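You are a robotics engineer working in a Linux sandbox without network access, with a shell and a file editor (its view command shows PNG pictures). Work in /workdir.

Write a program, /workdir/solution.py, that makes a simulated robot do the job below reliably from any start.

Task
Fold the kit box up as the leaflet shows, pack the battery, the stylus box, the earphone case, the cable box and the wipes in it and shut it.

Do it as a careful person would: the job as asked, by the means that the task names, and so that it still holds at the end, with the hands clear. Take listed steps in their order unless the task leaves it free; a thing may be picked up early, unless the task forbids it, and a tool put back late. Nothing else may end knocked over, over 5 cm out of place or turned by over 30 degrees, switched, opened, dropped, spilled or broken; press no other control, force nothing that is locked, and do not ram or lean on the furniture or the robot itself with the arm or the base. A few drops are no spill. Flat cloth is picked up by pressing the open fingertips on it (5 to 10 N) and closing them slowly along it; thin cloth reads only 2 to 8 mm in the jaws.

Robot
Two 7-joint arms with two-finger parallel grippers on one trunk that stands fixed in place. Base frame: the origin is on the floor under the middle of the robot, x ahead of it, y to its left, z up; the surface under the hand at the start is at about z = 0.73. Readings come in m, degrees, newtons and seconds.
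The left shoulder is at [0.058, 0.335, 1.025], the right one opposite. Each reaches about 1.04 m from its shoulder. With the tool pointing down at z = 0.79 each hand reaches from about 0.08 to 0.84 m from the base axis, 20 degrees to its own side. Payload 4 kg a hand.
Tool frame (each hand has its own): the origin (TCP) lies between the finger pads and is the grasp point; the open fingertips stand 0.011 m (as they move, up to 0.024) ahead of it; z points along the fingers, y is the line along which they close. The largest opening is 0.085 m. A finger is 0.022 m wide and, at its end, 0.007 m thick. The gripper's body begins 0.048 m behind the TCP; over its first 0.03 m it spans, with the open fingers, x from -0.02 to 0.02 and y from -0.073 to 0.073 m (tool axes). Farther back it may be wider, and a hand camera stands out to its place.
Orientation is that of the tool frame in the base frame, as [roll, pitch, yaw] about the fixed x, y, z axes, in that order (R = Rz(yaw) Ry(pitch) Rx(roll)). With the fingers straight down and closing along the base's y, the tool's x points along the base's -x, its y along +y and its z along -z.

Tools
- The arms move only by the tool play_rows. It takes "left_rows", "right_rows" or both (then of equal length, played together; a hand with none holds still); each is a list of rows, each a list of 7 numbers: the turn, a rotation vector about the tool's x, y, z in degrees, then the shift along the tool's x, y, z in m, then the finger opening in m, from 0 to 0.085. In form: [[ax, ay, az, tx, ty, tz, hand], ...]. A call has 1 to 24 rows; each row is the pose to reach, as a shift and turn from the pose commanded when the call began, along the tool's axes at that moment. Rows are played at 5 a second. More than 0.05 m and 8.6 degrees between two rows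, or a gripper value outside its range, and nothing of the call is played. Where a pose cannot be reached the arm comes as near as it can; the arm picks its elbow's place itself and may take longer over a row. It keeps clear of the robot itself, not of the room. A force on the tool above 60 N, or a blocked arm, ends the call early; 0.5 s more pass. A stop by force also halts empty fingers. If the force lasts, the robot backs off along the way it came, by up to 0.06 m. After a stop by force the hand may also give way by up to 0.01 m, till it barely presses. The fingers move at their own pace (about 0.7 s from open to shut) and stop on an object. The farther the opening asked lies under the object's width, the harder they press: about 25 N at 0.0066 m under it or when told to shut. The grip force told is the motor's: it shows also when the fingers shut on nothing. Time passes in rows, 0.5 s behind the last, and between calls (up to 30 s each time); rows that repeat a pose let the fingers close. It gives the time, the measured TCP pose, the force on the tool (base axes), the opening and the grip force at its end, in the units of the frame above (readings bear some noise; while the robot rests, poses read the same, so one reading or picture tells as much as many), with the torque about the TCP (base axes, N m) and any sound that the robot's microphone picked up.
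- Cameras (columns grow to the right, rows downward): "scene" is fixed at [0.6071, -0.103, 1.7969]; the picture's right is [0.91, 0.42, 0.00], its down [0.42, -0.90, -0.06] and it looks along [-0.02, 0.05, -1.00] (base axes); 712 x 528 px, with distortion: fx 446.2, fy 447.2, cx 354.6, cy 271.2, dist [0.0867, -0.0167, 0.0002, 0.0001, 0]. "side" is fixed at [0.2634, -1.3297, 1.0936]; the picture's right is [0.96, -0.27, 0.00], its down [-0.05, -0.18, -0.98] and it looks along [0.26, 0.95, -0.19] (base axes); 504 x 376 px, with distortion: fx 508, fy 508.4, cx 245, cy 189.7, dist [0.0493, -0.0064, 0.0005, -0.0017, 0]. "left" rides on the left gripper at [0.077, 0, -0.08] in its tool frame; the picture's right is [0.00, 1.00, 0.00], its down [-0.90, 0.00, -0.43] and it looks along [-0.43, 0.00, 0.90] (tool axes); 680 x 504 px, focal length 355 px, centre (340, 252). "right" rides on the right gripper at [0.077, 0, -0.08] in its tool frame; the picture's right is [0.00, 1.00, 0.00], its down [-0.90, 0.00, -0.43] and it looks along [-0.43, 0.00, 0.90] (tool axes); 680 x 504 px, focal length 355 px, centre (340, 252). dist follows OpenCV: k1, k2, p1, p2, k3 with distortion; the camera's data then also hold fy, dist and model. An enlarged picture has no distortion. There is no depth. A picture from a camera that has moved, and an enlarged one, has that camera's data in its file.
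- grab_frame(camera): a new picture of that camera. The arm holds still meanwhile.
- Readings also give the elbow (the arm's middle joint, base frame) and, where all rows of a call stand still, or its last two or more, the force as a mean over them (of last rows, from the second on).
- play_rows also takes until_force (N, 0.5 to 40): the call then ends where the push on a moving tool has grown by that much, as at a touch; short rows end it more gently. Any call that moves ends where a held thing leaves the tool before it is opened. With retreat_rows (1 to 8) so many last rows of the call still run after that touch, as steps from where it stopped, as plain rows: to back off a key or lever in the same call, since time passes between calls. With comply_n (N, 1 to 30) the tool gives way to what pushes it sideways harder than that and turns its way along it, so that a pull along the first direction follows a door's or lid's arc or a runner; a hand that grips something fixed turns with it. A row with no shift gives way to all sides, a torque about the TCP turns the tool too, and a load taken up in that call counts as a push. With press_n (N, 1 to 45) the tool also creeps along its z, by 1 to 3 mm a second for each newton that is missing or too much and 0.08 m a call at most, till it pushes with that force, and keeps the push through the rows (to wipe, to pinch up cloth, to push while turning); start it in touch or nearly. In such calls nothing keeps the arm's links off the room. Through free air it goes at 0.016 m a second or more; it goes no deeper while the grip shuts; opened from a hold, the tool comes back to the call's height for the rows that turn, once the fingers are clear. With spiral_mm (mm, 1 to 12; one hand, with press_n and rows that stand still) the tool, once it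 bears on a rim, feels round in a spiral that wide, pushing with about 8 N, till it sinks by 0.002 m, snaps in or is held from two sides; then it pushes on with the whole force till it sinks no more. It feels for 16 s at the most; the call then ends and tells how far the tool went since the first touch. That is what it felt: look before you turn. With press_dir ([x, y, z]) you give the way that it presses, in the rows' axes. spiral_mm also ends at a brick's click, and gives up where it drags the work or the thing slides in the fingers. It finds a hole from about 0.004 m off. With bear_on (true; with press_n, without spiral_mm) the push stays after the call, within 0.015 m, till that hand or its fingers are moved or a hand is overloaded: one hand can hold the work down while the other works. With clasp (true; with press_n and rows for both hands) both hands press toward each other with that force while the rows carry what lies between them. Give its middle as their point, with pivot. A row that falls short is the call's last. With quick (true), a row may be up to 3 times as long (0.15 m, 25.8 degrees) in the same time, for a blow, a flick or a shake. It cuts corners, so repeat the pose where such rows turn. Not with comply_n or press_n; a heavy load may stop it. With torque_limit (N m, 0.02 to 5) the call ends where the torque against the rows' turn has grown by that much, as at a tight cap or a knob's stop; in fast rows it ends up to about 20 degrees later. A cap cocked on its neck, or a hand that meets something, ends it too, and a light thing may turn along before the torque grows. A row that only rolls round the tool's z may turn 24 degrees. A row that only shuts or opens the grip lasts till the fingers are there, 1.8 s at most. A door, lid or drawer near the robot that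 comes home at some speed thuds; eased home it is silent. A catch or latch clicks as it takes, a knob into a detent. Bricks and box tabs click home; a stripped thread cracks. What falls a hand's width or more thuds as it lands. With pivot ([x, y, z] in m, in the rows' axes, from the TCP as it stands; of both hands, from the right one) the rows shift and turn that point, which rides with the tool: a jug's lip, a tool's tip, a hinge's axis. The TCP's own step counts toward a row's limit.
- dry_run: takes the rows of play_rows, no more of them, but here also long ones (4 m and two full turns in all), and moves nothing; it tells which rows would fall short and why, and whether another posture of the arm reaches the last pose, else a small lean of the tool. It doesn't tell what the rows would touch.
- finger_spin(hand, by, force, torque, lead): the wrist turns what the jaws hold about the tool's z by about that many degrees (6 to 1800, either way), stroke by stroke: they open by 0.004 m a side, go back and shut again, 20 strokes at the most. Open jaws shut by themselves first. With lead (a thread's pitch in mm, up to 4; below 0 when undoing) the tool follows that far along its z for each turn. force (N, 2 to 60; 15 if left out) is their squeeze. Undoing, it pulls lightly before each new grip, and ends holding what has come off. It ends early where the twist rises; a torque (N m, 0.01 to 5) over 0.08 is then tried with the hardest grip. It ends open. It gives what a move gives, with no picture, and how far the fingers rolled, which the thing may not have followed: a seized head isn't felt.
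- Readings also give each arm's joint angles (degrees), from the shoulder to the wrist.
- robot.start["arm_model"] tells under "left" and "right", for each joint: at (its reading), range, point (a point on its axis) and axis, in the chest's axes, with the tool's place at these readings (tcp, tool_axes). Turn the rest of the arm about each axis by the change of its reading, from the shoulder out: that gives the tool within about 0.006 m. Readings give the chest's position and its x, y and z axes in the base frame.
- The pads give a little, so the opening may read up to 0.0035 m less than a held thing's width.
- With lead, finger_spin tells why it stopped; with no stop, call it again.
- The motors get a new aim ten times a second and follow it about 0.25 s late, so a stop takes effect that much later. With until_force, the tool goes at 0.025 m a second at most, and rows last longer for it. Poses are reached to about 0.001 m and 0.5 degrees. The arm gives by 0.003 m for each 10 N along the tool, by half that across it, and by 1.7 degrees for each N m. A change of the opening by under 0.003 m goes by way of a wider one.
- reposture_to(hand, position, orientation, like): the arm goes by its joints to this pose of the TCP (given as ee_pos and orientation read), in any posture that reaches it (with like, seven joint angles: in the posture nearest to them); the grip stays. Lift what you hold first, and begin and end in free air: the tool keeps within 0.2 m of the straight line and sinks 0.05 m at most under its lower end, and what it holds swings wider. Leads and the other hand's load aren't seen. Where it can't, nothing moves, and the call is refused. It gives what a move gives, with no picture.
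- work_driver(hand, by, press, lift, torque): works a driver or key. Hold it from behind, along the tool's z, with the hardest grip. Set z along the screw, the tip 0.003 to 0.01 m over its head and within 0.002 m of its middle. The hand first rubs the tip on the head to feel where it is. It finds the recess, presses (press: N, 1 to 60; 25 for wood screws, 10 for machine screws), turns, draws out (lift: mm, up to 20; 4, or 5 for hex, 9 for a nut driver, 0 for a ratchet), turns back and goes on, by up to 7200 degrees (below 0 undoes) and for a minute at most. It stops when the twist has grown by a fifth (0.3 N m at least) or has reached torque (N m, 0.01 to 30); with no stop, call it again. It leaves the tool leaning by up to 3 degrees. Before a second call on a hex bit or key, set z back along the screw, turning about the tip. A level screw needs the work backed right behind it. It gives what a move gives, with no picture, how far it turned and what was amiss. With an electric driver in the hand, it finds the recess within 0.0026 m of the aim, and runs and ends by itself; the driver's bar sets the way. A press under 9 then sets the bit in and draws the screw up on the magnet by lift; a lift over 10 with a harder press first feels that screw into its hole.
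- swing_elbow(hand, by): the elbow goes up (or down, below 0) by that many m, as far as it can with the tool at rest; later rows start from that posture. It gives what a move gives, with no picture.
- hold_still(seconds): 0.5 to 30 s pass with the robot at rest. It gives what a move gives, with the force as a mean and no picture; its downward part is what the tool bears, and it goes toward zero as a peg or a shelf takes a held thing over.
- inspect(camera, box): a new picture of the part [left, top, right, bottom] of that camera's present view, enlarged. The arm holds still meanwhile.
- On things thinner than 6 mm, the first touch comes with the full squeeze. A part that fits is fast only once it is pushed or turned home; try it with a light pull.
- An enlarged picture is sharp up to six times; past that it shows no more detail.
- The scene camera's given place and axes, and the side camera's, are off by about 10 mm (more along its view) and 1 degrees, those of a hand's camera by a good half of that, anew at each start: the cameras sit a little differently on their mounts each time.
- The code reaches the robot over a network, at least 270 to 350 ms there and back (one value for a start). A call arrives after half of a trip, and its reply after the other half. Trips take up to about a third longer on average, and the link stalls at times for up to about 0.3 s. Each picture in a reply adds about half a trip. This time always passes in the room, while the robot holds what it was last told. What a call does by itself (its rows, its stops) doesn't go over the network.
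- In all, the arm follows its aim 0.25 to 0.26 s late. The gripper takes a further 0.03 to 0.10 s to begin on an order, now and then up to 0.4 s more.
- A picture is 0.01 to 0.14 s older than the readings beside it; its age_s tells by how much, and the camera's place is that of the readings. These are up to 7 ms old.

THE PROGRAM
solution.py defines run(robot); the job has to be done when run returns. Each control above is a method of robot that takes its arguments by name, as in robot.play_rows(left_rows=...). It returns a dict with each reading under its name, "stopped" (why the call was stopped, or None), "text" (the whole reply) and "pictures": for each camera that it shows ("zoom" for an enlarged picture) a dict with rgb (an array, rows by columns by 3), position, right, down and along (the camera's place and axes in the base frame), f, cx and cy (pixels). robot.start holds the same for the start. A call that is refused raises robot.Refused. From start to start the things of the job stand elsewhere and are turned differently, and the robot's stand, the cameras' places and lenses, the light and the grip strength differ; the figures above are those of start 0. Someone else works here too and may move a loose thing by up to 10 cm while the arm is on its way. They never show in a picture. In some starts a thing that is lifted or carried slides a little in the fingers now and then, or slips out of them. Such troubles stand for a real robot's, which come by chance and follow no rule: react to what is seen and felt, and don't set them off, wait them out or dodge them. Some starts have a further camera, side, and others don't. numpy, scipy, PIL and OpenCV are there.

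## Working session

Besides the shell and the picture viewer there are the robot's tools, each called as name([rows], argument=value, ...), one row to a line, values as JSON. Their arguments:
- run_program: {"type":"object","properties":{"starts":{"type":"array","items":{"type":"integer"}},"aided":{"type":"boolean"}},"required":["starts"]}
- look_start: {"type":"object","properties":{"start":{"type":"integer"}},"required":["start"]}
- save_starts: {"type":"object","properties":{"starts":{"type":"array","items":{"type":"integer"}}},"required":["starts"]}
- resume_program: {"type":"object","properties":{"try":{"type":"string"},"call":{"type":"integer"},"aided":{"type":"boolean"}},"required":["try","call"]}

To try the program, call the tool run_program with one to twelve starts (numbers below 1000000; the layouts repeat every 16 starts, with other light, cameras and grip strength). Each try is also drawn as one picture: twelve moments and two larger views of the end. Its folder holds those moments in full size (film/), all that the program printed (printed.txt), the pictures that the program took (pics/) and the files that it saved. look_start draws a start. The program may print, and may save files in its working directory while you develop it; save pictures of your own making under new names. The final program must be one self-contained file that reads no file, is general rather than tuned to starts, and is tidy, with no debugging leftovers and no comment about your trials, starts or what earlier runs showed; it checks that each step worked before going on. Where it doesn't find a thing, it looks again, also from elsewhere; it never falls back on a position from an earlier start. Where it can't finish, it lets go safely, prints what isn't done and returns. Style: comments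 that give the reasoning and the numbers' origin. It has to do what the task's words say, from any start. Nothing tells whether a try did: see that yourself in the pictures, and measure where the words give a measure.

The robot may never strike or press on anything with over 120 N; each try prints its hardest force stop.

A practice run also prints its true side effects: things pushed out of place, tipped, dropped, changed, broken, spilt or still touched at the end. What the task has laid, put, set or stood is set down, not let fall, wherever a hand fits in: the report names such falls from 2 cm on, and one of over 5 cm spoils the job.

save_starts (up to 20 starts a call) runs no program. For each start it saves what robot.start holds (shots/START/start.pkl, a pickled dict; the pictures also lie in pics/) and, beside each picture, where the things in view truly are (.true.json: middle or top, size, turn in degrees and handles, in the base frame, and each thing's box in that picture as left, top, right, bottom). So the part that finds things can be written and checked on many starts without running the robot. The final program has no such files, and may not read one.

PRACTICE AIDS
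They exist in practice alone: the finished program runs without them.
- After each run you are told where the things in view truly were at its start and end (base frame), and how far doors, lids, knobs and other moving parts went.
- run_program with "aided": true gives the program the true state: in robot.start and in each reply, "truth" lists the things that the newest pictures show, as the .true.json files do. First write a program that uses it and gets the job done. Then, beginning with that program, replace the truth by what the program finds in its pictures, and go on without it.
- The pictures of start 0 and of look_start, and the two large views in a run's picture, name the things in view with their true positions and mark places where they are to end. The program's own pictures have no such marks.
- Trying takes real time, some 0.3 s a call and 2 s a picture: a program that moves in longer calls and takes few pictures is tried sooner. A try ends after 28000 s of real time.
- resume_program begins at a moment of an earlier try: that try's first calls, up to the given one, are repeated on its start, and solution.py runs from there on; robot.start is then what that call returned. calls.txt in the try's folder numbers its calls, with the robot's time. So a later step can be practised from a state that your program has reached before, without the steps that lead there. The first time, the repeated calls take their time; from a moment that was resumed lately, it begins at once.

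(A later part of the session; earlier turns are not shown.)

```bash
cd /workdir && cat src/b_see.py
```

```text
# The blank as measured in the pictures. Box frame: origin under the floor's middle, X along the walls and
# away from the robot, Y toward the front wall. Creases lie in the middle of the 3 mm card.
CARD = 3.0
HALF_X, HALF_Y = 116.5, 76.5
WALL = 45.0
WALL_TOP = 6.6
EAR_Y = 73.0
INNER = 43.5
LID_X, LID_END = 113.0, -265.0
WING = 36.0
TUCK = 37.0
PANEL = -LID_END - HALF_Y


def strip(half_width, y0, y1):
    return [(-half_width, y0), (half_width, y0), (half_width, y1), (-half_width, y1)]


# Each panel: the one it hangs on, and its flat outline, which begins with the crease. Paired ones are given for +X.
PANELS = {
    "floor": (None, strip(HALF_X, -HALF_Y, HALF_Y)),
    "front wall": ("floor", strip(HALF_X, HALF_Y, HALF_Y + WALL)),
    "wall top": ("front wall", strip(HALF_X, HALF_Y + WALL, HALF_Y + WALL + WALL_TOP)),
    "inner wall": ("wall top", strip(112.5, HALF_Y + WALL + WALL_TOP, HALF_Y + WALL + WALL_TOP + INNER)),
    "back wall": ("floor", strip(HALF_X, -HALF_Y, -HALF_Y - WALL)),
    "lid": ("back wall", strip(LID_X, -HALF_Y - WALL, LID_END)),
    "tuck flap": ("lid", [(-107.5, LID_END), (107.5, LID_END), (96.5, LID_END - TUCK), (-96.5, LID_END - TUCK)]),
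}
for _side in (1, -1):
    for _name, _parent, _outline in (
            ("side", "floor", [(HALF_X, -EAR_Y), (HALF_X, EAR_Y), (HALF_X + WALL, EAR_Y), (HALF_X + WALL, -EAR_Y)]),
            ("front ear", ("side", _side), [(119, EAR_Y), (160, EAR_Y), (160, 113), (150, 131.5), (119, 131.5)]),
            ("back ear", ("side", _side), [(119, -EAR_Y), (160, -EAR_Y), (160, -107), (150, -125.5), (119, -125.5)]),
            ("tab", "inner wall", [(47, 171.6), (81, 171.6), (78, 174.4), (50, 174.4)]),
            ("wing", "lid", [(LID_X, -128), (LID_X, -257.5), (LID_X + WING, -247), (LID_X + WING, -175), (144, -158), (132, -141)])):
        PANELS[_name, _side] = (_parent, [(_side * x, y) for x, y in _outline])


class Model:
    """A thing's colour and its shape: convex slabs, each an array [variant, face, corner, xyz].

    The variants are the extremes of what is not known about the shape, such as how far a flap has sprung back.
    """

    def __init__(self, colour, slabs, spacing, rounding):
        self.colour, self.slabs, self.spacing, self.rounding = colour, slabs, spacing, rounding
        self.size = max(np.abs(slab[..., :2]).max() for slab in slabs)
        points, ahead = [], []
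        for slab in slabs:
            for face, corner in itertools.product(range(2), range(slab.shape[2])):
                a, b = slab[:, face, corner - 1], slab[:, face, corner]
                length = np.linalg.norm(b[0] - a[0])
                for along in np.arange(3, length - 3, spacing):
                    points.append(a + (b - a) * along / length)
                    ahead.append(a[0] + (b - a)[0] * (along + 1) / length)
        self.points, self.ahead = np.stack(points, axis=1), np.array(ahead)

    def clearance(self, view, frame, spots):
        """How far spots of the table lie outside the model's silhouette in a view."""
        hulls = [ConvexHull(view.cast(frame.to_base(slab.reshape(-1, 3)))).equations for slab in self.slabs]
        return np.min([(spots @ hull[:, :2].T + hull[:, 2]).max(axis=-1) for hull in hulls], axis=0)

    def silhouette(self, view, frame):
        """The model's points that surely lie on its silhouette, and the outward normals there."""
        spots = view.cast(frame.to_base(self.points))
        normals = (view.cast(frame.to_base(self.ahead)) - spots[0]) @ [[0, 1], [-1, 0]]
        normals /= np.linalg.norm(normals, axis=1, keepdims=True)
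        out, back = (np.min([self.clearance(view, frame, spots[0] + way * step * normals) - 0.8 * step
                             for step in (1, 4, 8)], axis=0) > -0.5 for way in (1, -1))
        sure = (out != back) & (np.ptp((spots * normals).sum(axis=-1), axis=0) < 1.2)
        return self.points[:, sure].mean(axis=0), np.where(out[:, None], normals, -normals)[sure]


def box_model(folds):
    """The box with its creases folded as given: panel name -> (least, greatest) angle; the others lie flat."""
    def folded(name, points, picks):
        parent, outline = PANELS[name]
        if parent is None:
            return points
        a, b, c = (vec(*corner, CARD / 2) for corner in outline[:3])
        axis = (b - a) / np.linalg.norm(b - a) * np.sign(np.cross(b - a, c - a)[2])
        angle = folds.get(name, (0, 0))[picks[0]]
        return folded(parent, a + (points - a) @ turn(axis, angle).T, picks[::-1])

    slabs = []
    for name, (_, outline) in PANELS.items():
        flat = np.array([[(*corner, z) for corner in outline] for z in (0, CARD)], float)
        slabs.append(np.array([folded(name, flat, picks) for picks in itertools.product((0, 1), repeat=2)]))
    return Model(CARD_COLOUR, slabs, spacing=5, rounding=0.02)


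def block_model(colour, width, length, height):
    corners = strip(width / 2, -length / 2, length / 2)
    return Model(colour, [np.array([[[(y, x, z) for x, y in corners] for z in (0, height)]], float)],
                 spacing=2, rounding=1.0)


# Colours are (red - green, blue - green) over the mean of the three, once the table has been made grey.
CARD_COLOUR = (0.175, -0.22)
WHITE = (0.0, 0.0)


class View:
    """A picture that is read on the plane of the table, with the camera's mounting error taken out."""

    def __init__(self, camera, picture, mount):
        self.camera, self.picture = camera, picture
        self.rgb = cv2.GaussianBlur(np.asarray(picture["rgb"], np.float32), (0, 0), 0.7)
        self.remount(mount)
        table = self.read(np.mgrid[300:750:12, -500:400:12].T.reshape(-1, 2).astype(float))
        grey = table[(np.ptp(table, axis=1) < 0.2 * table.max(axis=1)) & (table.min(axis=1) > 45)]
        self.grey = np.median(grey, axis=0) if len(grey) > 10 else vec(130, 130, 130)

    def remount(self, mount):
        """`mount` is the camera's shift (mm) and turn (degrees) along its own axes."""
        axes = np.array([self.picture[key] for key in ("right", "down", "along")], float)
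        self.position = 1000 * np.asarray(self.picture["position"], float) + mount[:3] @ axes
        self.axes = turn(mount[3:], 1) @ axes

    def cast(self, points):
        """The spots of the table that points of the room hide."""
        rays = points - self.position
        return self.position[:2] + rays[..., :2] * (TABLE - self.position[2]) / np.minimum(rays[..., 2:], -10)

    def rays(self, spots):
        return (np.dstack([spots[..., 0], spots[..., 1], 0 * spots[..., 0] + TABLE]).reshape(*spots.shape[:-1], 3)
                - self.position) @ self.axes.T

    def read(self, spots):
        """The colours at spots of the table; NaN outside the picture."""
        x, y, z = np.moveaxis(self.rays(spots), -1, 0)
        x, y = x / np.maximum(z, 1), y / np.maximum(z, 1)
        k1, k2, p1, p2, k3 = self.picture.get("dist", np.zeros(5))
        r2 = np.minimum(x * x + y * y, 3)
        radial = 1 + r2 * (k1 + r2 * (k2 + r2 * k3))
        x, y = x * radial + 2 * p1 * x * y + p2 * (r2 + 2 * x * x), y * radial + p1 * (r2 + 2 * y * y) + 2 * p2 * x * y
        pixels = [self.picture.get("fy", self.picture["f"]) * y + self.picture["cy"] - 0.5,
                  self.picture["f"] * x + self.picture["cx"] - 0.5]
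        return np.stack([map_coordinates(self.rgb[..., k], pixels, order=1, cval=np.nan) for k in range(3)], axis=-1)

    def tint(self, spots):
        rgb = self.read(spots) / self.grey
        light = rgb.mean(axis=-1)
        return (rgb[..., ::2] - rgb[..., 1:2]) / (light[..., None] + 0.03), light

    def likeness(self, spots, colour, linear=False):
        """0 for the table, 1 for the colour. Shadows leave the tint as it is; white is told by its brightness.

        The `linear` form grows with the light, so that a blurred edge has its steepest step in the right place.
        """
        tint, light = self.tint(spots)
        if colour == WHITE:
            level = np.clip((light - 1.05) / 0.3, -3 * linear, 1 + 2 * linear)
            return level * np.clip(3 - np.linalg.norm(tint, axis=-1) / 0.08, 0, 1)
        along, across = np.moveaxis(tint @ [[colour[0], -colour[1]], [colour[1], colour[0]]] / np.dot(colour, colour), -1, 0)
        level = along * light if linear else np.clip(along, 0, 1)
        return level * np.clip(2.5 - 6 * np.abs(across), 0, 1) * np.clip(5 - 2.5 * along, 0, 1)

    def edges(self, model, frame, reach):
        """Looks across the silhouette, `reach` mm either way, for the step from the model's colour to another."""
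        points, normals = model.silhouette(self, frame)
        offsets = np.arange(-reach - 3, reach + 3.1, 0.5)
        spots = self.cast(frame.to_base(points))
        profiles = self.likeness(spots[:, None] + offsets[:, None] * normals[:, None], model.colour, linear=True)
        gaps = offsets[6:-6, None] - offsets
        kernel = gaps * np.exp(-gaps ** 2 / 3) * (np.abs(gaps) <= 3)
        steps = np.nan_to_num(profiles) @ (kernel / kernel[0].clip(0).sum()).T
        steps[np.isnan(profiles) @ (np.abs(gaps) <= 3).T] = 0
        best = np.argmax(steps * (1 - 0.4 * np.abs(offsets[6:-6]) / reach), axis=1)
        peak = steps.clip(0) ** 4 * (np.abs(np.arange(steps.shape[1]) - best[:, None]) <= 3)
        found = steps[np.arange(len(best)), best] > 0.2
        offset = (peak @ offsets[6:-6])[found] / peak.sum(axis=1)[found]
        return points[found], normals[found], self.rays(spots[found] + offset[:, None] * normals[found])

    def search(self, model, middle, span, yaws):
        """The pose within `span` of `middle` where the model's colour best fills its silhouette and ends there."""
        cell, band = model.size / 60 + 1.2, model.size / 20 + 7

        def grid(half):
            x, y = (np.arange(-math.ceil(h / cell), math.ceil(h / cell) + 1) * cell for h in half)
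            return middle + np.stack(np.meshgrid(x, y, indexing="ij"), axis=-1)

        margin = np.full(2, 1.25 * model.size + 2 * band)
        scene = np.nan_to_num(self.likeness(grid(span + margin), model.colour)).astype(np.float32)
        best = (-1.0, None)
        for yaw in yaws:
            clear = model.clearance(self, Frame(*middle, yaw), grid(margin))
            inside, ring = clear < -1, (clear > 1) & (clear < band)
            scores = cv2.matchTemplate(scene, np.float32(inside / inside.sum() - ring / ring.sum()), cv2.TM_CCORR)
            shift = (np.unravel_index(scores.argmax(), scores.shape) - (vec(*scores.shape) - 1) / 2) * cell
            if scores.max() > best[0]:
                best = (scores.max(), Frame(*(middle + shift), yaw))
        return best


class Eyes:
    """Takes pictures and fits models to them. The flat blank also serves to calibrate the three cameras."""

    CAMERAS = ("scene", "left", "right")

    def __init__(self, robot):
        self.robot = robot
        self.mounts = np.zeros((3, 6))
        spread = vec(10, 10, 20, 1, 1, 1, *[6, 6, 6, 0.6, 0.6, 0.6] * 2)
        self.knowledge = np.diag(spread ** -2)

    def view(self, camera, picture=None):
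        picture = picture or self.robot.grab_frame(camera=camera)["pictures"][camera]
        return View(camera, picture, self.mounts[self.CAMERAS.index(camera)])

    def close_up(self, middle, half):
        """The scene camera's enlarged picture of a square of the table."""
        whole = self.view("scene", self.robot.start["pictures"]["scene"])
        x, y, z = whole.rays(middle + half * np.array([(1, 0), (0, 1), (-1, 0), (0, -1)])).T
        height, width = whole.rgb.shape[:2]
        u = np.clip(whole.picture["f"] * x / z + whole.picture["cx"], 0, width)
        v = np.clip(whole.picture["f"] * y / z + whole.picture["cy"], 0, height)
        reply = self.robot.inspect(camera="scene", box=[int(u.min()), int(v.min()), int(u.max()), int(v.max())])
        return self.view("scene", reply["pictures"]["zoom"])

    def fit(self, model, frame, views, reaches, calibrate=False):
        """Moves a model till its silhouette lies on the edges in the views.

        Returns the pose and its support: how many mm of edge hold it in its least sure direction.
        The unknowns are x, y, yaw, a swell of the outline by blur or rounded edges, and the cameras' mounts.
        """
        x = prior = vec(*frame.origin[:2], frame.yaw, 0, *self.mounts.ravel())
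        free = len(x) if calibrate else 4
        known = np.zeros((free, free))
        known[:4, :4] = np.diag(vec(300, 300, 100, model.rounding) ** -2)
        known[4:, 4:] = self.knowledge[:free - 4, :free - 4]

        def misfit(x):
            gaps = []
            for view, (points, normals, rays) in zip(views, seen):
                view.remount(x[4:].reshape(3, 6)[self.CAMERAS.index(view.camera)])
                gap = view.cast(view.position + rays @ view.axes) - view.cast(Frame(*x[:3]).to_base(points))
                gaps.append((gap * normals).sum(axis=1) - x[3])
            return np.concatenate(gaps)

        for reach in reaches:
            seen = [view.edges(model, Frame(*x[:3]), reach) for view in views]
            slopes = np.column_stack([(misfit(x + 0.01 * unit) - misfit(x)) / 0.01 for unit in np.eye(len(x))[:free]])
            gaps, step = misfit(x), np.zeros(free)
            for scale in np.geomspace(2 * reach, 1.5 + reach / 5, 8):
                weights = (1 + ((gaps + slopes @ step) / scale) ** 2) ** -2
                shown = slopes.T * weights @ slopes
                step = -np.linalg.solve(shown / 4 + known, slopes.T * weights @ gaps / 4 + known @ (x - prior)[:free])
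            x = x + np.pad(step, (0, len(x) - free))
            misfit(x)
        per_mm = vec(1, 1, 100 / model.size)
        support = model.spacing * np.linalg.eigvalsh(shown[:3, :3] * per_mm * per_mm[:, None])[0]
        if calibrate and support > 100:
            self.mounts = x[4:].reshape(3, 6)
            self.knowledge = np.linalg.inv(np.linalg.inv(shown / 4 + known)[4:, 4:])
        return Frame(*x[:3]), support

    def find(self, model, view, middle, span):
        """Finds a block that lies within `span` of `middle`. Returns its pose, or None."""
        score, frame = view.search(model, middle, span, range(0, 180, 12))
        if score > 0.3:
            score, frame = view.search(model, frame.origin[:2], vec(16, 16), frame.yaw + np.arange(-9, 10, 3))
            frame, support = self.fit(model, frame, [view], (5, 3))
            self.last = (score, support)
            if score > 0.5 and support > 10:
                return frame
        return None

    @staticmethod
    def table_edge(view, box):
        """The table's front edge lies across the robot: it is where, coming toward the robot, the table's grey ends."""
        x, y = box.origin[0] + np.arange(-330, -60, 2.0), box.origin[1] + np.arange(-330, 450, 4.0)
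        tint, light = view.tint(np.stack(np.meshgrid(x, y, indexing="ij"), axis=-1))
        grey = (np.linalg.norm(tint, axis=-1) < 0.045) & (np.abs(light - 1) < 0.3)
        known = np.isfinite(light)
        drops = [((grey[k + 3:k + 9].mean(axis=0) - grey[k - 8:k - 2].mean(axis=0)) * known[k - 8] * known[k + 8]).sum()
                 for k in range(8, len(x) - 8)]
        return float(np.median(x[8:-8][drops >= 0.93 * np.max(drops)]))
```

```bash
cd /workdir && cat src/c_fold.py
```

```text
# The shut fingers are 12 mm thick and 22 mm wide at their end.
FACE = 6.0
# Where the left hand works the front wall: far enough from the middle to leave room for the right hand.
ROLL_X = -65.0
# Moment per mm of crease (N mm/mm): a peak as it breaks, at 15 to 20 degrees, then a plateau.
PEAK, PLATEAU = 1.45, 0.8


class Flap(namedtuple("Flap", "point inward height width")):
    """A flat flap: the place on its crease where it is worked, the way it folds, and its size."""

    def at(self, inward, z):
        return vec(*self.point, z) + self.n * inward

    @property
    def n(self):
        return vec(*self.inward, 0)

    def along(self, angle):
        """From the crease to the free edge, with the flap folded by `angle`."""
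        return -self.n * cos(angle) + UP * sin(angle)

    def back(self, angle):
        """The normal of its outer face."""
        return -self.n * sin(angle) - UP * cos(angle)


class Folder:
    """Folds the blank: one hand pins it to the table, the other works."""

    def __init__(self, arms, box, table_edge):
        self.arms, self.box, self.table_edge = arms, box, table_edge
        self.holder, self.anchor, self.pressure = None, None, 0.0

    def go(self, hand, *way, touching=False, **options):
        """Moves one hand. The holder renews its pressure and leans against the worker's push meanwhile."""
        ways, in_touch = {hand: way}, [hand] if touching else []
        if self.holder not in (None, hand):
            tip = self.tip(self.holder)
            ways[self.holder] = [STAY if point.tip is None else To(tip, load=self.brace(point.load)) for point in way]
            in_touch.append(self.holder)
        done = self.arms.move(self.box, ways, touching=in_touch, **options)
        self.follow()
        return done

    def brace(self, load):
        """Pad on card holds 0.5 of the pressure and card on table 0.38; each takes about half the push."""
        push = -0.55 * np.asarray(load, float) * (1, 1, 0)
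        return UP * self.pressure + push * min(1.0, 0.42 * self.pressure / max(np.linalg.norm(push), 1e-6))

    def both(self, left, right, **options):
        return self.arms.move(self.box, {"left": left, "right": right}, **options)

    def tip(self, hand):
        return self.box.to_local(self.arms.tip(hand))

    def force(self, hand):
        return self.arms.force(hand) @ self.box.axes

    def follow(self):
        """The pads grip the card better than the table does, so the blank goes where the holder goes."""
        if self.holder:
            tip = self.arms.tip(self.holder)
            self.box.origin[:2] += (tip - self.anchor)[:2]
            self.anchor = tip

    def leaning(self, hand, x, y, toward, least=15):
        """An attitude that bears on both pads and leans as far as it takes to reach the point."""
        for lean in range(least, 50):
            attitude = pointing(toward - 180, lean, toward)
            wrist = self.box.to_base((x, y, 40)) - 333 * self.box.axes @ attitude[:, 2]
            if np.linalg.norm(wrist - SHOULDER[hand]) < 700:
                break
        return attitude

    def press(self, force):
        """Sets the holder's pressure. An arm that is bent by more than about 35 mm counts as blocked."""
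        self.pressure = min(force, 28 / self.arms.give(self.holder, self.anchor)[2, 2])

    def pin(self, hand, x, y, force, attitude=None):
        self.go(hand, To((x, y, 70), attitude, 0), To((x, y, 12)), To((x, y, CARD)))
        self.holder, self.anchor = hand, self.arms.tip(hand)
        self.go(hand, To((x, y, CARD), load=UP * 0.7 * force), STAY, step=7)
        self.press(force)
        show(self, hand, "pin")

    def unpin(self, height=80):
        hand = self.holder
        tip = self.tip(hand)
        self.go(hand, To(tip, load=UP * 3), step=9, touching=True)
        self.holder = None
        self.go(hand, To(tip + UP * 10), To((*tip[:2], height)))

    def pry(self, hand, flap, leave=True):
        """Raises a flat flap by pushing on its cut edge and carrying the edge up by friction.

        Pad on edge holds half of the push, so the push is kept near three times the force that breaks
        the crease. Returns False if the fingertips did not find the edge.
        """
        n, need = flap.n, PEAK * flap.width / flap.height
        self.press((6 + 2.1 * need) / 0.88 + need + 3)
        push = min(6 + 2.1 * need, 0.8 * self.pressure)
        edge = flap.at(-flap.height - FACE, 0)
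        out = edge - n * 8
        self.go(hand, To(out + UP * 70, opening=0), To(out + UP * 8))
        self.go(hand, To(out, load=UP * 4), To(edge, load=UP * 5 - n * 2), To(edge, load=UP * 5 - n * push), STAY, step=5)
        show(self, hand, "edge")
        tip = self.tip(hand)
        if tip[2] > 1.6 or -self.force(hand) @ n < 0.4 * push:
            self.go(hand, To(tip + UP * 8 - n * 5), To(out + UP * 30), step=15)
            return False
        self.box.origin += self.box.axes @ n * ((tip - edge) @ n)
        edge = self.tip(hand)
        arc = [To(edge, load=UP * 2 - n * push)]
        for angle, share in ((3, 0.4), (7, 0.7), (12, 0.9), (18, 1), (25, 0.95), (33, 0.8), (42, 0.7), (51, 0.6), (60, 0.6)):
            load = flap.along(angle) * push * min(1, 1.5 - angle / 65) + flap.back(angle) * need * share
            arc.append(To(edge + (n + flap.along(angle)) * flap.height, load=load))
        self.go(hand, *arc, step=8, touching=True)
        show(self, hand, "arc")
        if leave:
            tip = self.tip(hand)
            self.go(hand, To(tip - n * 8), To((*(out - n * 5)[:2], tip[2])), step=15)
        return True

    def crease(self, hand, flap, end, press, passes):
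        """Pushes a raised flap over to `end`; it springs back to about 0.55 of that, more with each pass."""
        radius = flap.height - 14
        force = PLATEAU * flap.width / radius

        def on(angle, load):
            corner = flap.at(0, CARD / 2) + flap.along(angle) * radius + flap.back(angle) * CARD / 2
            return To(corner - flap.n * FACE, load=flap.back(angle) * load)

        way = [To(flap.at(-flap.height - 19, 25)), To(flap.at(-flap.height - 19, 2))]
        for angle in (25, 45, 65, 88):
            tip = flap.at(-flap.height * cos(angle) - 10, 2.5 + 0.75 * flap.height * (sin(angle) - sin(25)))
            way.append(To(tip, load=flap.back(angle) * force * 0.6 * (angle > 25)))
        over = [on(angle, force) for angle in np.linspace(105, end, 2 + int(end - 105) // 16)]
        over += [on(end, force + press)] + [STAY] * 3
        self.go(hand, *way, *over, step=14)
        show(self, hand, "crease")
        folded = self.force(hand) @ flap.back(end) > 0.4 * (force + press)
        again = ([on(min(end - 15, 140), 1), on(105, 0)] + over[1:]) * (passes - 1) * int(folded)
        self.go(hand, *again, on(min(end - 15, 140), 1), on(100, 0), To(flap.at(-28, radius + 6)), To(flap.at(-28, 70)), step=16)
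        return folded

    def fold_flap(self, hand, flap, end, press=0.0, passes=1, aside=(0, 0)):
        moved = flap._replace(point=vec(*flap.point) + aside)
        for _ in range(4):
            if self.pry(hand, flap) and self.crease(hand, moved, end, press, passes):
                return
        raise Trouble("a flap could not be folded up")

    def fold_ear(self, hand, side, end, shift=0.0):
        """Squeezes an ear flat against its side wall, from where it springs back to square.

        The push starts low and far out on the ear, or the wall would give instead of the ear's crease. Then one
        finger carries the ear round while the other backs the wall. With the wall in the jaws, the blank
        can be slid away from the robot by `shift`.
        """
        low = 21 if end > 0 else 14

        def at(inward, past, z=low, opening=None):
            return To((side * (HALF_X - inward), end * (EAR_Y + past), z), opening=opening)

        self.go(hand, at(-40, 42, 70, 0), at(-40, 42))
        self.go(hand, at(-14, 42), at(2, 38), at(14, 29, 21), at(0, 24, 22, 48), STAY, at(0, -20, 24), To(opening=24),
                at(1.5, -20, 24, 3), STAY, STAY, step=15)
        show(self, hand, "squeeze"); see(self, "squeeze")
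        if abs(shift) > 3:
            self.unpin()
            self.go(hand, To(self.tip(hand) + vec(shift, 0, 0) @ self.box.axes), STAY, step=15, touching=True)
            self.box.origin[0] += shift
        self.go(hand, To(opening=24), at(0, -20, 24, 48), at(0, 24, 24), at(0, 24, 70), step=20)

    def near_side_spot(self):
        """Where along the near side to pry, and how much table lies in front of its edge there.

        The fingertips need 18 mm of table; short of that the middle is best, or else farther from the shoulder.
        """
        def margin(y):
            return self.box.to_base((-HALF_X - WALL, y, 0))[0] - self.table_edge

        def cost(y):
            span = np.linalg.norm((self.box.to_base((-175, y, 0)) - SHOULDER["right"])[:2])
            return 20 * max(0, 18 - margin(y)) + 2 * max(0, 262 - span) + abs(y)

        y = min(range(-45, 46, 5), key=cost)
        return y, margin(y)

    def raise_sides(self):
        """The side that has room to be pried goes first; the blank is then slid to make room for the other."""
        first = -1 if self.near_side_spot()[1] > 15 else 1
        for side in (first, -first):
            x, y = -40 * side, self.near_side_spot()[0] if side < 0 else 0
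            attitude = self.leaning("left", x, y, 90)
            self.both([To((x, y + 60, 100), attitude, 0)], [To((175 * side, -40, 100), pointing(90), 0)])
            self.pin("left", x, y, 22, attitude)
            self.fold_flap("right", Flap((side * HALF_X, y), (-side, 0), WALL, 2 * HALF_Y), 148, press=13, passes=3)
            see(self, "side")
            self.press(20)
            self.fold_ear("right", side, 1)
            see(self, "ear")
            if side != first:
                shift = 0
            elif side < 0:
                shift = min(0, self.table_edge + 165 - self.box.origin[0])
            else:
                shift = max(0, 26 - self.near_side_spot()[1])
            self.fold_ear("right", side, -1, shift)
            see(self, "ear")
            if self.holder:
                self.unpin()
            self.both([To((x, 150, 100)), To((0, 170, 100), pointing(-180))], [To((110 * side, -130, 100)), To((0, -130, 100))])
            self.measure()
        self.pin("right", 0, -50, 22, pointing(90, 22, -90))

    def raise_front(self):
        hand = "left"
        crest = WALL + WALL_TOP
        self.fold_flap(hand, Flap((0, HALF_Y + crest - 3), (0, -1), INNER + 3, 2 * HALF_X), 122)
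        self.go(hand, To((0, 135, 66), opening=60), STAY, STAY)
        self.go(hand, To((0, 133, 18)), To((0, 131, 18), opening=30), To((0, HALF_Y + crest, 18), opening=0), STAY, STAY,
                step=30)
        show(self, hand, "pinch"); see(self, "pinch")
        self.go(hand, *[To((0, HALF_Y + crest * cos(a), 18 + crest * sin(a)), load=(0, 7 * sin(a), -7 * cos(a)))
                        for a in range(10, 91, 10)], STAY, step=20)
        show(self, hand, "up"); see(self, "up")
        self.go(hand, To((0, 88, 68)), To((0, 98, 70), opening=44), To((0, 108, 110)))

    def roll_front(self):
        """One finger rolls the inner wall over and down while the other backs the front wall; then they close on it."""
        def lead(y, z, opening=36, load=(0, 0, 0)):
            return To((ROLL_X, y + opening / 2, z), opening=opening, load=load)

        self.go("left", lead(146, 110), lead(146, 62), lead(106, 68), lead(86, 76, load=(0, 3, 0)), step=30)
        self.go("left", lead(68, 76, load=(0, 4, 2)), lead(58, 67, load=(0, 4, 4)), lead(53, 55, load=(0, 2, 6)),
                lead(52, 43, load=(0, 0, 11)), STAY, step=8)
        show(self, "left", "over")
        self.go("left", lead(48, 40, 31, (0, 0, 10)), lead(48, 33, 31, (0, 0, 14)), STAY, step=5)
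        show(self, "left", "half")
        self.go("left", lead(56, 28, 23, (0, 0, 12)), STAY, lead(63, 23, 16, (0, 0, 7)), STAY, step=5)
        show(self, "left", "most")
        self.go("left", lead(70, 22, 5), STAY, STAY, step=5)
        show(self, "left", "shut")
        return self.arms.width("left") < 19

    def lock_front(self):
        """Presses the wall's top down till its two tabs click; that takes about 45 N."""
        self.unpin()
        top = vec(60, 70, 46)
        self.go("right", To(top + UP * 30), To(top + UP * 6), To(top, load=UP * 15), STAY)
        self.go("left", To((ROLL_X, 73, 24), opening=9), STAY, STAY)
        clicks = 0
        for force in (48, 52, 55, 55):
            self.both([To(self.tip("left") - UP * 4, load=UP * 8), STAY, STAY, STAY],
                      [To(self.tip("right") - UP * 3, load=UP * force), STAY, STAY, STAY], step=5, touching=SHOULDER)
            show(self, "right", "top"); show(self, "left", "   ")
            clicks += self.arms.now.get("heard", "").count("click")
            if clicks >= 2:
                break
        self.go("right", To(top + UP * 6), To(top + UP * 50), step=12)
        return clicks >= 2

    def slide(self, place):
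        """Slides the box to a new place by its front wall."""
        grip = To((ROLL_X, 73, 22), pointing(-180))
        self.go("left", grip, To(opening=0), STAY)
        self.box = place
        self.go("left", grip, STAY, step=15)
        self.go("left", To(opening=34), To((ROLL_X, 73, 100)))

    def azimuth(self, hand, x, y):
        """The direction from a point of the box to the hand's shoulder, in the box's frame."""
        out = self.box.to_local(SHOULDER[hand])[:2] - (x, y)
        return math.degrees(math.atan2(out[1], out[0]))

    def crease_lid_flaps(self):
        """Wings and tuck flap are creased while the table backs the lid; laid right over, they spring back to square."""
        for side in (1, -1, 0):
            x, y = (-45 * side, -165) if side else (-10, -185)
            attitude = self.leaning("left", x, y, min(115, self.azimuth("left", x, y)))
            if side:
                flap, heading, aside = Flap((side * LID_X, -185), (-side, 0), WING, 130), 90, (0, -30)
            else:
                flap, heading, aside = Flap((0, LID_END), (0, 1), TUCK, 210), 0, (50, 0)
            self.both([To((x, -40, 110), attitude, 0)], [To((150 * side, -290, 100), pointing(heading), 0)])
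            self.pin("left", x, y, 22, attitude)
            self.fold_flap("right", flap, 170, press=12, passes=2, aside=aside)
            see(self, "lid flap", at=(0, -130, 20))
            self.unpin()
            self.both([To((x, -20, 110))], [To((150 * side, -300, 100))])
            self.measure()

    def behind_lid(self, angle, clear=0.0, attitude=pointing(90)):
        """Back wall and lid go up as one panel; this puts the fingers against its far corner."""
        tip = (0, -HALF_Y - PANEL * cos(angle) - 12.5 - clear, PANEL * sin(angle) - 15)
        return To(tip, attitude, 0, (0, 0 if clear else -1.5, 0))

    def raise_back(self):
        """Lifting the lid by a wing breaks the back wall's crease and leaves room for the fingers behind it.

        A crease gives at once when it is bent back, so the jaws hold the wing a little past square.
        """
        def hold(angle, above=0.0, opening=None):
            lift = turn((-1, 0, 0), angle)
            attitude = lift @ turn((0, -1, 0), 10) @ pointing(90, 22, -90)
            tip = vec(0, -HALF_Y, 0) + lift @ vec(LID_X - 3.5, -135, 19 + above)
            return To(tip - UP * lowest_corner(attitude, 3), attitude, opening)

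        self.both([To((-40, 0, 110), pointing(-180, 18, 90), 0)], [To((100, -280, 90)), hold(0, 50, 34)])
        self.pin("left", -40, 0, 24)
        self.go("right", hold(0), To(opening=0), STAY, step=30)
        show(self, "right", "pinch")
        self.go("right", *[hold(angle) for angle in range(7, 50, 7)], STAY, step=20)
        show(self, "right", "lifted"); see(self, "lifted", at=(0, -130, 20))
        self.go("right", To(opening=34), To((100, -180, 170)), To((0, -290, 150), pointing(90), 0))
        see(self, "let go", at=(0, -130, 20))
        self.go("right", self.behind_lid(12, 20))
        self.go("right", *[self.behind_lid(angle) for angle in np.linspace(12, 94, 8)], STAY, STAY, step=20)
        show(self, "right", "back"); see(self, "back", at=(0, -130, 20))
        self.go("right", *[self.behind_lid(angle, 5) for angle in (75, 60, 45)], To((0, -290, 120)), To((0, -300, 230)), step=30)
        self.unpin(120)
        see(self, "rest", at=(0, -130, 20))

    def shut_lid(self):
        """The right jaws cup back wall and lid; the left fingers back the light box, then tuck the flap in."""
        hinge = vec(0, -HALF_Y, WALL + CARD / 2)

        def jaws(front, lean, load=(0, 0, 0)):
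            """The open right hand, with the inner edge of its front fingertip at `front`."""
            attitude = pointing(0, lean, -90)
            middle = front - 42.5 * vec(0, cos(lean), sin(lean))
            return To(middle - UP * lowest_corner(attitude, 85), attitude, 85, load)

        def behind(angle, clear=0.0):
            return jaws(self.behind_lid(angle, clear).tip, 10)

        def on(elevation, radius, lean):
            out = CARD / 2 + 9 * max(0, sin(elevation - lean))
            return jaws(hinge + turn((1, 0, 0), elevation) @ vec(0, radius, out), lean, 2 * vec(0, -sin(elevation), cos(elevation)))

        def cup(elevation, load, gap=0.0):
            lean = elevation + 6.5
            return jaws(vec(0, -HALF_Y - CARD / 2 - gap, 38) + 85 * vec(0, cos(lean), sin(lean)), lean, load)

        def tuck(elevation, angle, radius=24, force=0.0):
            """The left fingertips' upper edge on the flap, which hangs `angle` forward of plumb."""
            edge = hinge + turn((1, 0, 0), elevation) @ vec(0, PANEL - WALL, 0) + turn((1, 0, 0), angle) @ vec(0, CARD / 2, -radius)
            return To(edge + (0, 9.5, -11), load=force * vec(0, cos(angle), sin(angle)))

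        self.both([To((0, 130, 110), pointing(90, 30, 90), 60), To((0, 105, 28)), To((0, 88, 26))],
                  [jaws(vec(0, -280, 220), 10), behind(30, 30)])
        self.go("right", *[behind(angle) for angle in (35, 50, 65, 80, 92)], on(80, 127, 12), on(70, 118, 16), on(58, 105, 22),
                on(46, 90, 28), on(36, 76, 32), cup(28, (0, -1, 2), 9), step=15)
        show(self, "right", "cup"); show(self, "left", "   "); see(self, "cup")
        self.go("right", cup(26, (0, -5, 2)), STAY, step=6)
        show(self, "right", "clamp"); show(self, "left", "   "); see(self, "clamp")
        self.go("left", To((0, 125, 30)), To((0, 125, 85)))
        self.both([tuck(20, 75, 30), tuck(20, 50), tuck(20, 35, force=3), tuck(20, 20, force=5), tuck(20, 5, force=6), STAY],
                  [cup(20, (0, -1, 2)), STAY, cup(20, (0, -2, 2)), cup(20, (0, -4, 3)), cup(20, (0, -5, 3)), STAY], step=8)
        show(self, "right", "tuck"); show(self, "left", "   "); see(self, "tuck"); see(self, "tuck", cam="left")
        self.both([tuck(15, 3, 23, 6), tuck(10, 0, 13, 6), STAY], [cup(15, (0, -5, 4)), cup(10, (0, -5, 5)), STAY], step=5)
        show(self, "right", "in"); show(self, "left", "   "); see(self, "in")
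        self.go("left", To((0, 100, 55)), To((0, 110, 30)), To((0, 88, 26)), step=20)
        see(self, "in")
        self.go("right", cup(5, (0, -3, 5)), cup(0, (0, -4, 6)), cup(-2, (0, -5, 12)), STAY, STAY, step=5)
        show(self, "right", "home"); show(self, "left", "   "); see(self, "home")
        self.go("right", cup(0, (0, -2, 0)), cup(3, (0, 0, 0), 5), STAY, step=4)
        show(self, "right", "off"); see(self, "off")
        self.both([To((0, 120, 32)), To((0, 140, 120))], [jaws(vec(0, -40, 100), 10), jaws(vec(0, -200, 230), 10)])
        see(self, "end"); see(self, "end", cam="left")
```

```bash
cd /workdir && cat src/d_pack.py dev/e10.py dev/dbg.py dev/e6.py dev/e13.py dev/S.py dev/mk dev/last
```

```text
# The things to pack, with their width, length and height, and where each goes: the middle in the box's frame
# and the direction of its length. Fingers need 17 mm beside a thing and 29 mm toward a wall, so the long things
# lie along the back, where the wall leans away, and the short ones in a row in front of them, 23 mm apart.
Thing = namedtuple("Thing", "name colour size place lengthwise")
THINGS = (Thing("battery", (-0.29, 0.41), (44, 88, 19), (-53, -32), 0),
          Thing("stylus box", (0.9, -0.05), (24, 105, 17), (50, -40), 0),
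          Thing("earphone case", WHITE, (42, 52, 19), (-64, 26), 90),
          Thing("cable box", (0.3, -0.76), (38, 66, 18), (64, 17), 90),
          Thing("wipes", (-0.57, 0.0), (40, 56, 17), (0, 25), 90))
# Headings that the last joint allows with some margin.
HEADINGS = {"left": (-205, 105), "right": (-95, 205)}
PARK = {"left": (400, 300, 270), "right": (400, -400, 290)}


def wrist_span(hand, tip, attitude):
    return np.linalg.norm(tip - 333 * attitude[:, 2] - SHOULDER[hand])


def plan_carry(thing, lying, box):
    """Chooses the hand, its headings at both ends, and the pitch that lets it reach both; the pitch has to be the
    same at both ends for the thing to land flat."""
    plans = []
    start, end = lying.to_base((0, 0, 6)), box.to_base((*thing.place, 9))
    for hand, (low, high) in HEADINGS.items():
        picks = [h for h in lying.yaw + np.arange(-540, 541, 180) if low <= h <= high]
        drops = [h for h in box.yaw + thing.lengthwise + np.arange(-360, 361, 180) if low <= h <= high]
        for pick in picks:
            for drop in drops:
                for pitch in range(-24, 25, 4):
                    spans = [wrist_span(hand, tip, pointing(h, pitch, h + 180)) for tip, h in ((start, pick), (end, drop))]
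                    beyond = [max(0, span - 705, 265 - span) for span in spans]
                    cost = 1.5 * beyond[0] + 6 * beyond[1] + abs(pitch) * (1 if pitch > 0 else 1.5) + abs(pick - drop) / 30
                    plans.append((cost + 10 * (hand == "right"), hand, pick, drop, pitch))
    return min(plans)[1:]
def truth_thing(robot, name):
    for t in robot.grab_frame(camera="scene")["truth"] + robot.start["truth"]:
        if t["name"] == name: return Frame(1000 * t["centre"][0], 1000 * t["centre"][1], t["yaw"] + 90)
def swing(arms, hand, tip, h0, h1, pitch=0, opening=None, start=None):
    start = arms.tip(hand) - UP * TABLE if start is None else start
    n = max(1, math.ceil(abs(h1 - h0) / 90))
    return [To(start + (np.array(tip) - start) * k / n, pointing(h0 + (h1 - h0) * k / n, pitch, h0 + (h1 - h0) * k / n + 180), opening) for k in range(1, n + 1)]
def heading_now(arms, hand):
    a = arms.pose(hand)[1]; h = math.degrees(math.atan2(a[1, 0], a[0, 0])); lo, hi = HEADINGS[hand]
    return min((h - 360, h, h + 360), key=lambda v: abs(v - (lo + hi) / 2))
def pack(f):
    arms, base = f.arms, Frame()
    last = None
    for thing in THINGS:
        lying = truth_thing(arms.robot, thing.name)
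        hand, pick, drop, pitch = plan_carry(thing, lying, f.box); print(thing.name, hand, pick, drop, pitch)
        other = "left" if hand == "right" else "right"
        if hand != last: arms.move(base, {other: [To((*arms.tip(other)[:2], 240)), To(PARK[other])], hand: [To((*arms.tip(hand)[:2], 240 if hand == "right" else 120))]})
        last = hand
        x, y = lying.origin[:2]; w = thing.size[0]
        arms.move(base, {hand: swing(arms, hand, (x, y, 120 if hand == "left" else 200), heading_now(arms, hand), pick, pitch, w + 22) + [To((x, y, 35))]})
        F0 = arms.force(hand)
        arms.move(base, {hand: [To((x, y, 4)), To(opening=w - 8), STAY]}, step=15); print("  grip", arms.width(hand), np.round(arms.tip(hand) - (x, y, TABLE), 1))
        arms.move(base, {hand: [To((x, y, 30)), To((x, y, 90)), STAY, STAY, STAY, STAY]}, step=25); print("  lifted", arms.width(hand), np.round(arms.force(hand), 2))
        p = f.box.to_base((*thing.place, 0)) - UP * TABLE
        arms.move(base, {hand: swing(arms, hand, p + UP * 90, pick, drop, pitch) + [To(p + UP * 55)]})
        arms.move(base, {hand: [To(p + UP * 14), To(p + UP * 7), STAY]}, step=15); print("  down", np.round(f.tip(hand), 1), np.round(f.force(hand), 1))
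        arms.move(base, {hand: [To(opening=w + 7), To(p + UP * 30), To(p + UP * 100)]}, step=25)
    arms.move(base, {"left": swing(arms, "left", (f.box.origin[0] - 70, f.box.origin[1] + 200, 150), heading_now(arms, "left"), -180), "right": [To((*arms.tip("right")[:2], 260))] + swing(arms, "right", (f.box.origin[0], f.box.origin[1] - 290, 260), heading_now(arms, "right"), 0, start=vec(*arms.tip("right")[:2], 260))})
    f.measure()
    for t in arms.robot.grab_frame(camera="scene")["truth"]:
        if t["name"] in [k.name for k in THINGS]: print(t["name"], np.round(f.box.to_local(1000 * np.array(t["centre"]))), t["yaw"], t["tilt"])
def lid_part(f):
    yaw = f.box.yaw; front = f.box.to_base((0, HALF_Y, 0))
    f.go("right", To((60, -120, 110)), To((150, -250, 110), pointing(90)))
    f.slide(Frame(np.clip(480, f.table_edge + 180, f.table_edge + 212), front[1] - HALF_Y + max(0, 45 - abs(yaw)), 0))
    f.go("left", To((0, 100, 110), pointing(-110)))
    f.measure()
    f.crease_lid_flaps(); f.raise_back(); pack(f); f.shut_lid()
def job(robot):
    f = resume(robot, 399); arms = f.arms
    arms.wanted = {"left": arms.pose("left")[1], "right": f.box.axes @ pointing(0)}
    tip = f.tip("left"); keep = Arms.give
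    for name, C in (("coupled", 0.28), ("straight", 0.0)):
        Arms.give = staticmethod(lambda hand, point, C=C: (lambda ax: ax @ np.array([[0.7, 0, C], [0, 0.78, 0], [C, 0, 0.7]]) @ ax.T)(turn(UP, math.degrees(math.atan2(*(point - SHOULDER[hand])[1::-1])))))
        for load in (20, 28, 34, 40, 46, 52):
            g = arms._goals("left", [To(tip, load=UP * load)], f.box, False)[-1]
            f.go("left", To(tip, load=UP * load), STAY, step=12)
            p, a = arms.pose("left")
            print(name, load, np.round(g[0] - p, 1), "%.1f" % np.linalg.norm(g[0] - p), "ang %.1f" % np.degrees(Rotation.from_matrix(g[1] @ a.T).magnitude()), np.round(arms.force("left"), 1), np.round(f.tip("left"), 1), arms.now["stopped"])
            if arms.now["stopped"]: print(arms.now["text"][:700]); break
        f.go("left", To(tip + UP * 5), STAY)
    Arms.give = staticmethod(keep)
    f.both([To((-10, -150, 90)), To((-20, 0, 110))], [To((0, -325, 80))]); f.measure()
    f.raise_back(); pack(f); f.shut_lid()


np.set_printoptions(suppress=True, linewidth=200)
_log = open("log.txt", "w")
def print(*a):
    _log.write(" ".join(str(x) for x in a) + "\n"); _log.flush()
SHORTN = {"left side": "LS", "right side": "RS", "left front ear": "LFE", "right front ear": "RFE", "left back ear": "LBE", "right back ear": "RBE", "front wall": "FW", "wall top": "WT", "inner wall": "IW", "back wall": "BW", "lid": "LID", "left lid wing": "LW", "right lid wing": "RW", "lid flap": "TF"}
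def truth_box(r):
    t = [t for t in r.get("truth", []) if t["name"] == "kit box"]
    if not t: return None
    t = t[0]; yaw = (t["yaw"] % 360) - 180
    ax = [np.array(k["axis"]) for k in r["truth"] if k["name"] in ("kit box front wall", "kit box wall top", "kit box inner wall", "kit box back wall", "kit box lid")]
    if ax:
        a = ax[0] * np.sign(ax[0] @ turn(UP, yaw)[:, 0]); yaw = (math.degrees(math.atan2(a[1], a[0])) + yaw) / 2
    return Frame(1000 * t["centre"][0], 1000 * t["centre"][1], yaw)
def show(f, hand, tag):
    print(tag, hand[0], np.round(f.tip(hand), 1), "F", np.round(f.force(hand), 1), "w%.1f" % f.arms.width(hand), (f.arms.now["stopped"] or "")[:30], "t%.0f" % f.arms.now["time"])
def zoom_at(robot, cam, p, half):
    c = robot.start["pictures"][cam] if cam in robot.start["pictures"] and cam not in SHOULDER else robot.grab_frame(camera=cam)["pictures"][cam]
    d = p / 1000 - c["position"]; z = d @ c["along"]
    u, v = c["f"] * (d @ c["right"]) / z + c["cx"], c["f"] * (d @ c["down"]) / z + c["cy"]
    w = half / 1000 / z * c["f"]; H, W = c["rgb"].shape[:2]
    return robot.inspect(camera=cam, box=[int(x) for x in (max(0, u - w), max(0, v - w * .74), min(W, u + w), min(H, v + w * .74))])
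def see(f, tag, cam="scene", half=200, at=(0, -20, 30)):
    robot = f.arms.robot
    r = robot.grab_frame(camera=cam) if cam in SHOULDER else zoom_at(robot, cam, f.box.to_base(at), half)
    b = truth_box(r)
    a = {t["name"][8:]: t["now"] for t in r.get("truth", []) if "now" in t and t["name"].startswith("kit box")}
    print("   ", tag, " ".join("%s=%.0f" % (SHORTN.get(k, k), v) for k, v in sorted(a.items())), "" if b is None else "err %s %.1f" % (np.round(f.box.to_local(b.origin)[:2]), b.yaw - f.box.yaw))
_play0 = Arms._play
def _play1(self, poses, options):
    try: return _play0(self, poses, options)
    finally:
        for k, v in self.now.items():
            if "sound" in k or "heard" in k or "micro" in k: print("SOUND", k, v)
        if "click" in self.now["text"]: print("CLICK", [l for l in self.now["text"].splitlines() if "click" in l], [k for k in self.now if "click" in str(self.now[k]) + k])
        if self.now["stopped"] and "until_force" not in options: print("STOP", self.now["stopped"])
Arms._play = _play1
def run(robot):
    try: job(robot)
    except Trouble as e: print("TROUBLE", e)
def truth_edge(r):
    for t in r["truth"]:
        if t["name"] == "castor body": return 1000 * t["centre"][0] - 225
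        if t["name"] == "body rest": return 1000 * t["centre"][0] - 231
def _measure(self):
    r = zoom_at(self.arms.robot, "scene", self.box.to_base((0, -20, 30)), 200); b = truth_box(r)
    if b is None: print("no truth"); return
    print("    measure: err %s %.1f" % (np.round(self.box.to_local(b.origin)[:2]), b.yaw - self.box.yaw))
    self.box.origin, self.box.yaw = b.origin, b.yaw
Folder.measure = _measure
def resume(robot, edge, holder=None, pressure=20):
    arms = Arms(robot); r = robot.grab_frame(camera="scene"); f = Folder(arms, truth_box(r), edge)
    for h in SHOULDER:
        F = arms.force(h)
        if np.linalg.norm(F) > 3: arms.aim[h] = (arms.aim[h][0] - arms.give(h, arms.tip(h)) @ F, arms.aim[h][1])
    if holder: f.holder, f.anchor, f.pressure = holder, arms.tip(holder), pressure
    return f
def dry(f, hand, *way):
    arms = f.arms; keep = arms.wanted[hand]
    goals = arms._goals(hand, way, f.box, False)[1:]; arms.wanted[hand] = keep
    p0, a0 = arms.aim[hand]
    rows = [[*Rotation.from_matrix(a0.T @ a).as_rotvec(degrees=True).tolist(), *(a0.T @ (p - p0) / 1000).tolist(), o / 1000] for p, a, o in goals]
    return arms.robot.dry_run(**{hand + "_rows": rows})["text"][:160].replace("\n", " | ")
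def job(robot):
    arms = Arms(robot); f = Folder(arms, truth_box(robot.start), truth_edge(robot.start))
    arms.home()
    f.raise_sides(); f.raise_front(); f.roll_front()
def job(robot):
    f = resume(robot, 399, "left"); arms = f.arms
    arms.wanted = {"left": arms.pose("left")[1], "right": f.box.axes @ pointing(0)}
    f.fold_flap("right", Flap((0, LID_END), (0, 1), TUCK, 210), 105); see(f, "flap", at=(0, -130, 20))
    f.unpin(); f.go("left", To((-20, 0, 110)))
    f.measure()
    f.raise_back()
    f.go("left", To((0, 110, 130), pointing(-90)), To((0, 130, 130), pointing(0)), To((0, 130, 130), pointing(80)))
    f.measure()
    f.shut_lid()
    robot.hold_still(seconds=5); see(f, "later")
import sys, pickle, json, glob, time
sys.path.insert(0,'/workdir/dev')
for _f in sorted(glob.glob('/workdir/src/[a-e]_*.py')): exec(compile(open(_f).read(), _f, 'exec'))
import vis
np.set_printoptions(precision=1, suppress=True, linewidth=200)
def shot(n):
    s=pickle.load(open(f'/workdir/shots/{n}/start.pkl','rb')); T={}
    for f in glob.glob(f'/workdir/shots/{n}/pics/*.true.json'):
        d=json.load(open(f))
        for t in (d if isinstance(d,list) else d.get('things',d)): T[t['name']]=t
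    return s,T
def pic(path):
    d=vis.load(path)
    if 'dist' in d: d['dist']=np.array(d['dist'])
    return d
def flat(view, frame, xr, yr, res=0.5, colour='rgb'):
    Y,X=np.meshgrid(np.arange(yr[1],yr[0],-res),np.arange(xr[1],xr[0],-res))
    spots=frame.to_base(np.stack([X,Y,0*X],-1))[...,:2]
    if colour=='rgb': im=np.nan_to_num(view.read(spots)).astype(np.uint8)
    else: im=np.repeat((255*np.nan_to_num(view.likeness(spots,colour))).astype(np.uint8)[...,None],3,2)
    def px(spots):
        l=frame.to_local(np.c_[spots,np.full(len(spots),TABLE)]); return np.c_[(yr[1]-l[:,1])/res,(xr[1]-l[:,0])/res]
    return np.ascontiguousarray(im),px
def overlay(view, model, frame, xr=(-175,175), yr=(-315,190), res=0.5, colour='rgb'):
    im,px=flat(view,frame,xr,yr,res,colour)
    p,n=model.silhouette(view,frame)
    for u in px(view.cast(frame.to_base(p))): cv2.circle(im,tuple(np.round(u).astype(int).tolist()),1,(0,0,255),-1)
    p,n,r=view.edges(model,frame,3)
    for u in px(view.cast(view.position+r@view.axes)): cv2.circle(im,tuple(np.round(u).astype(int).tolist()),1,(255,0,0),-1)
    return im
#!/bin/bash
cd /workdir; cat src/*.py dev/dbg.py dev/$1.py > solution.py; python3 -c "import ast;ast.parse(open('solution.py').read())"; date
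#!/bin/bash
# logs of all starts of the last run; $1 = lines from the end
cd /workdir; n=$(ls runs | tail -1 | cut -c1-3)
for d in runs/${n}_*; do echo "== $d"; sed -E 's/ [A-Z]+=-?0\b//g' $d/log.txt | tail -${1:-200} | cut -c1-200; tail -8 $d/printed.txt; done
```

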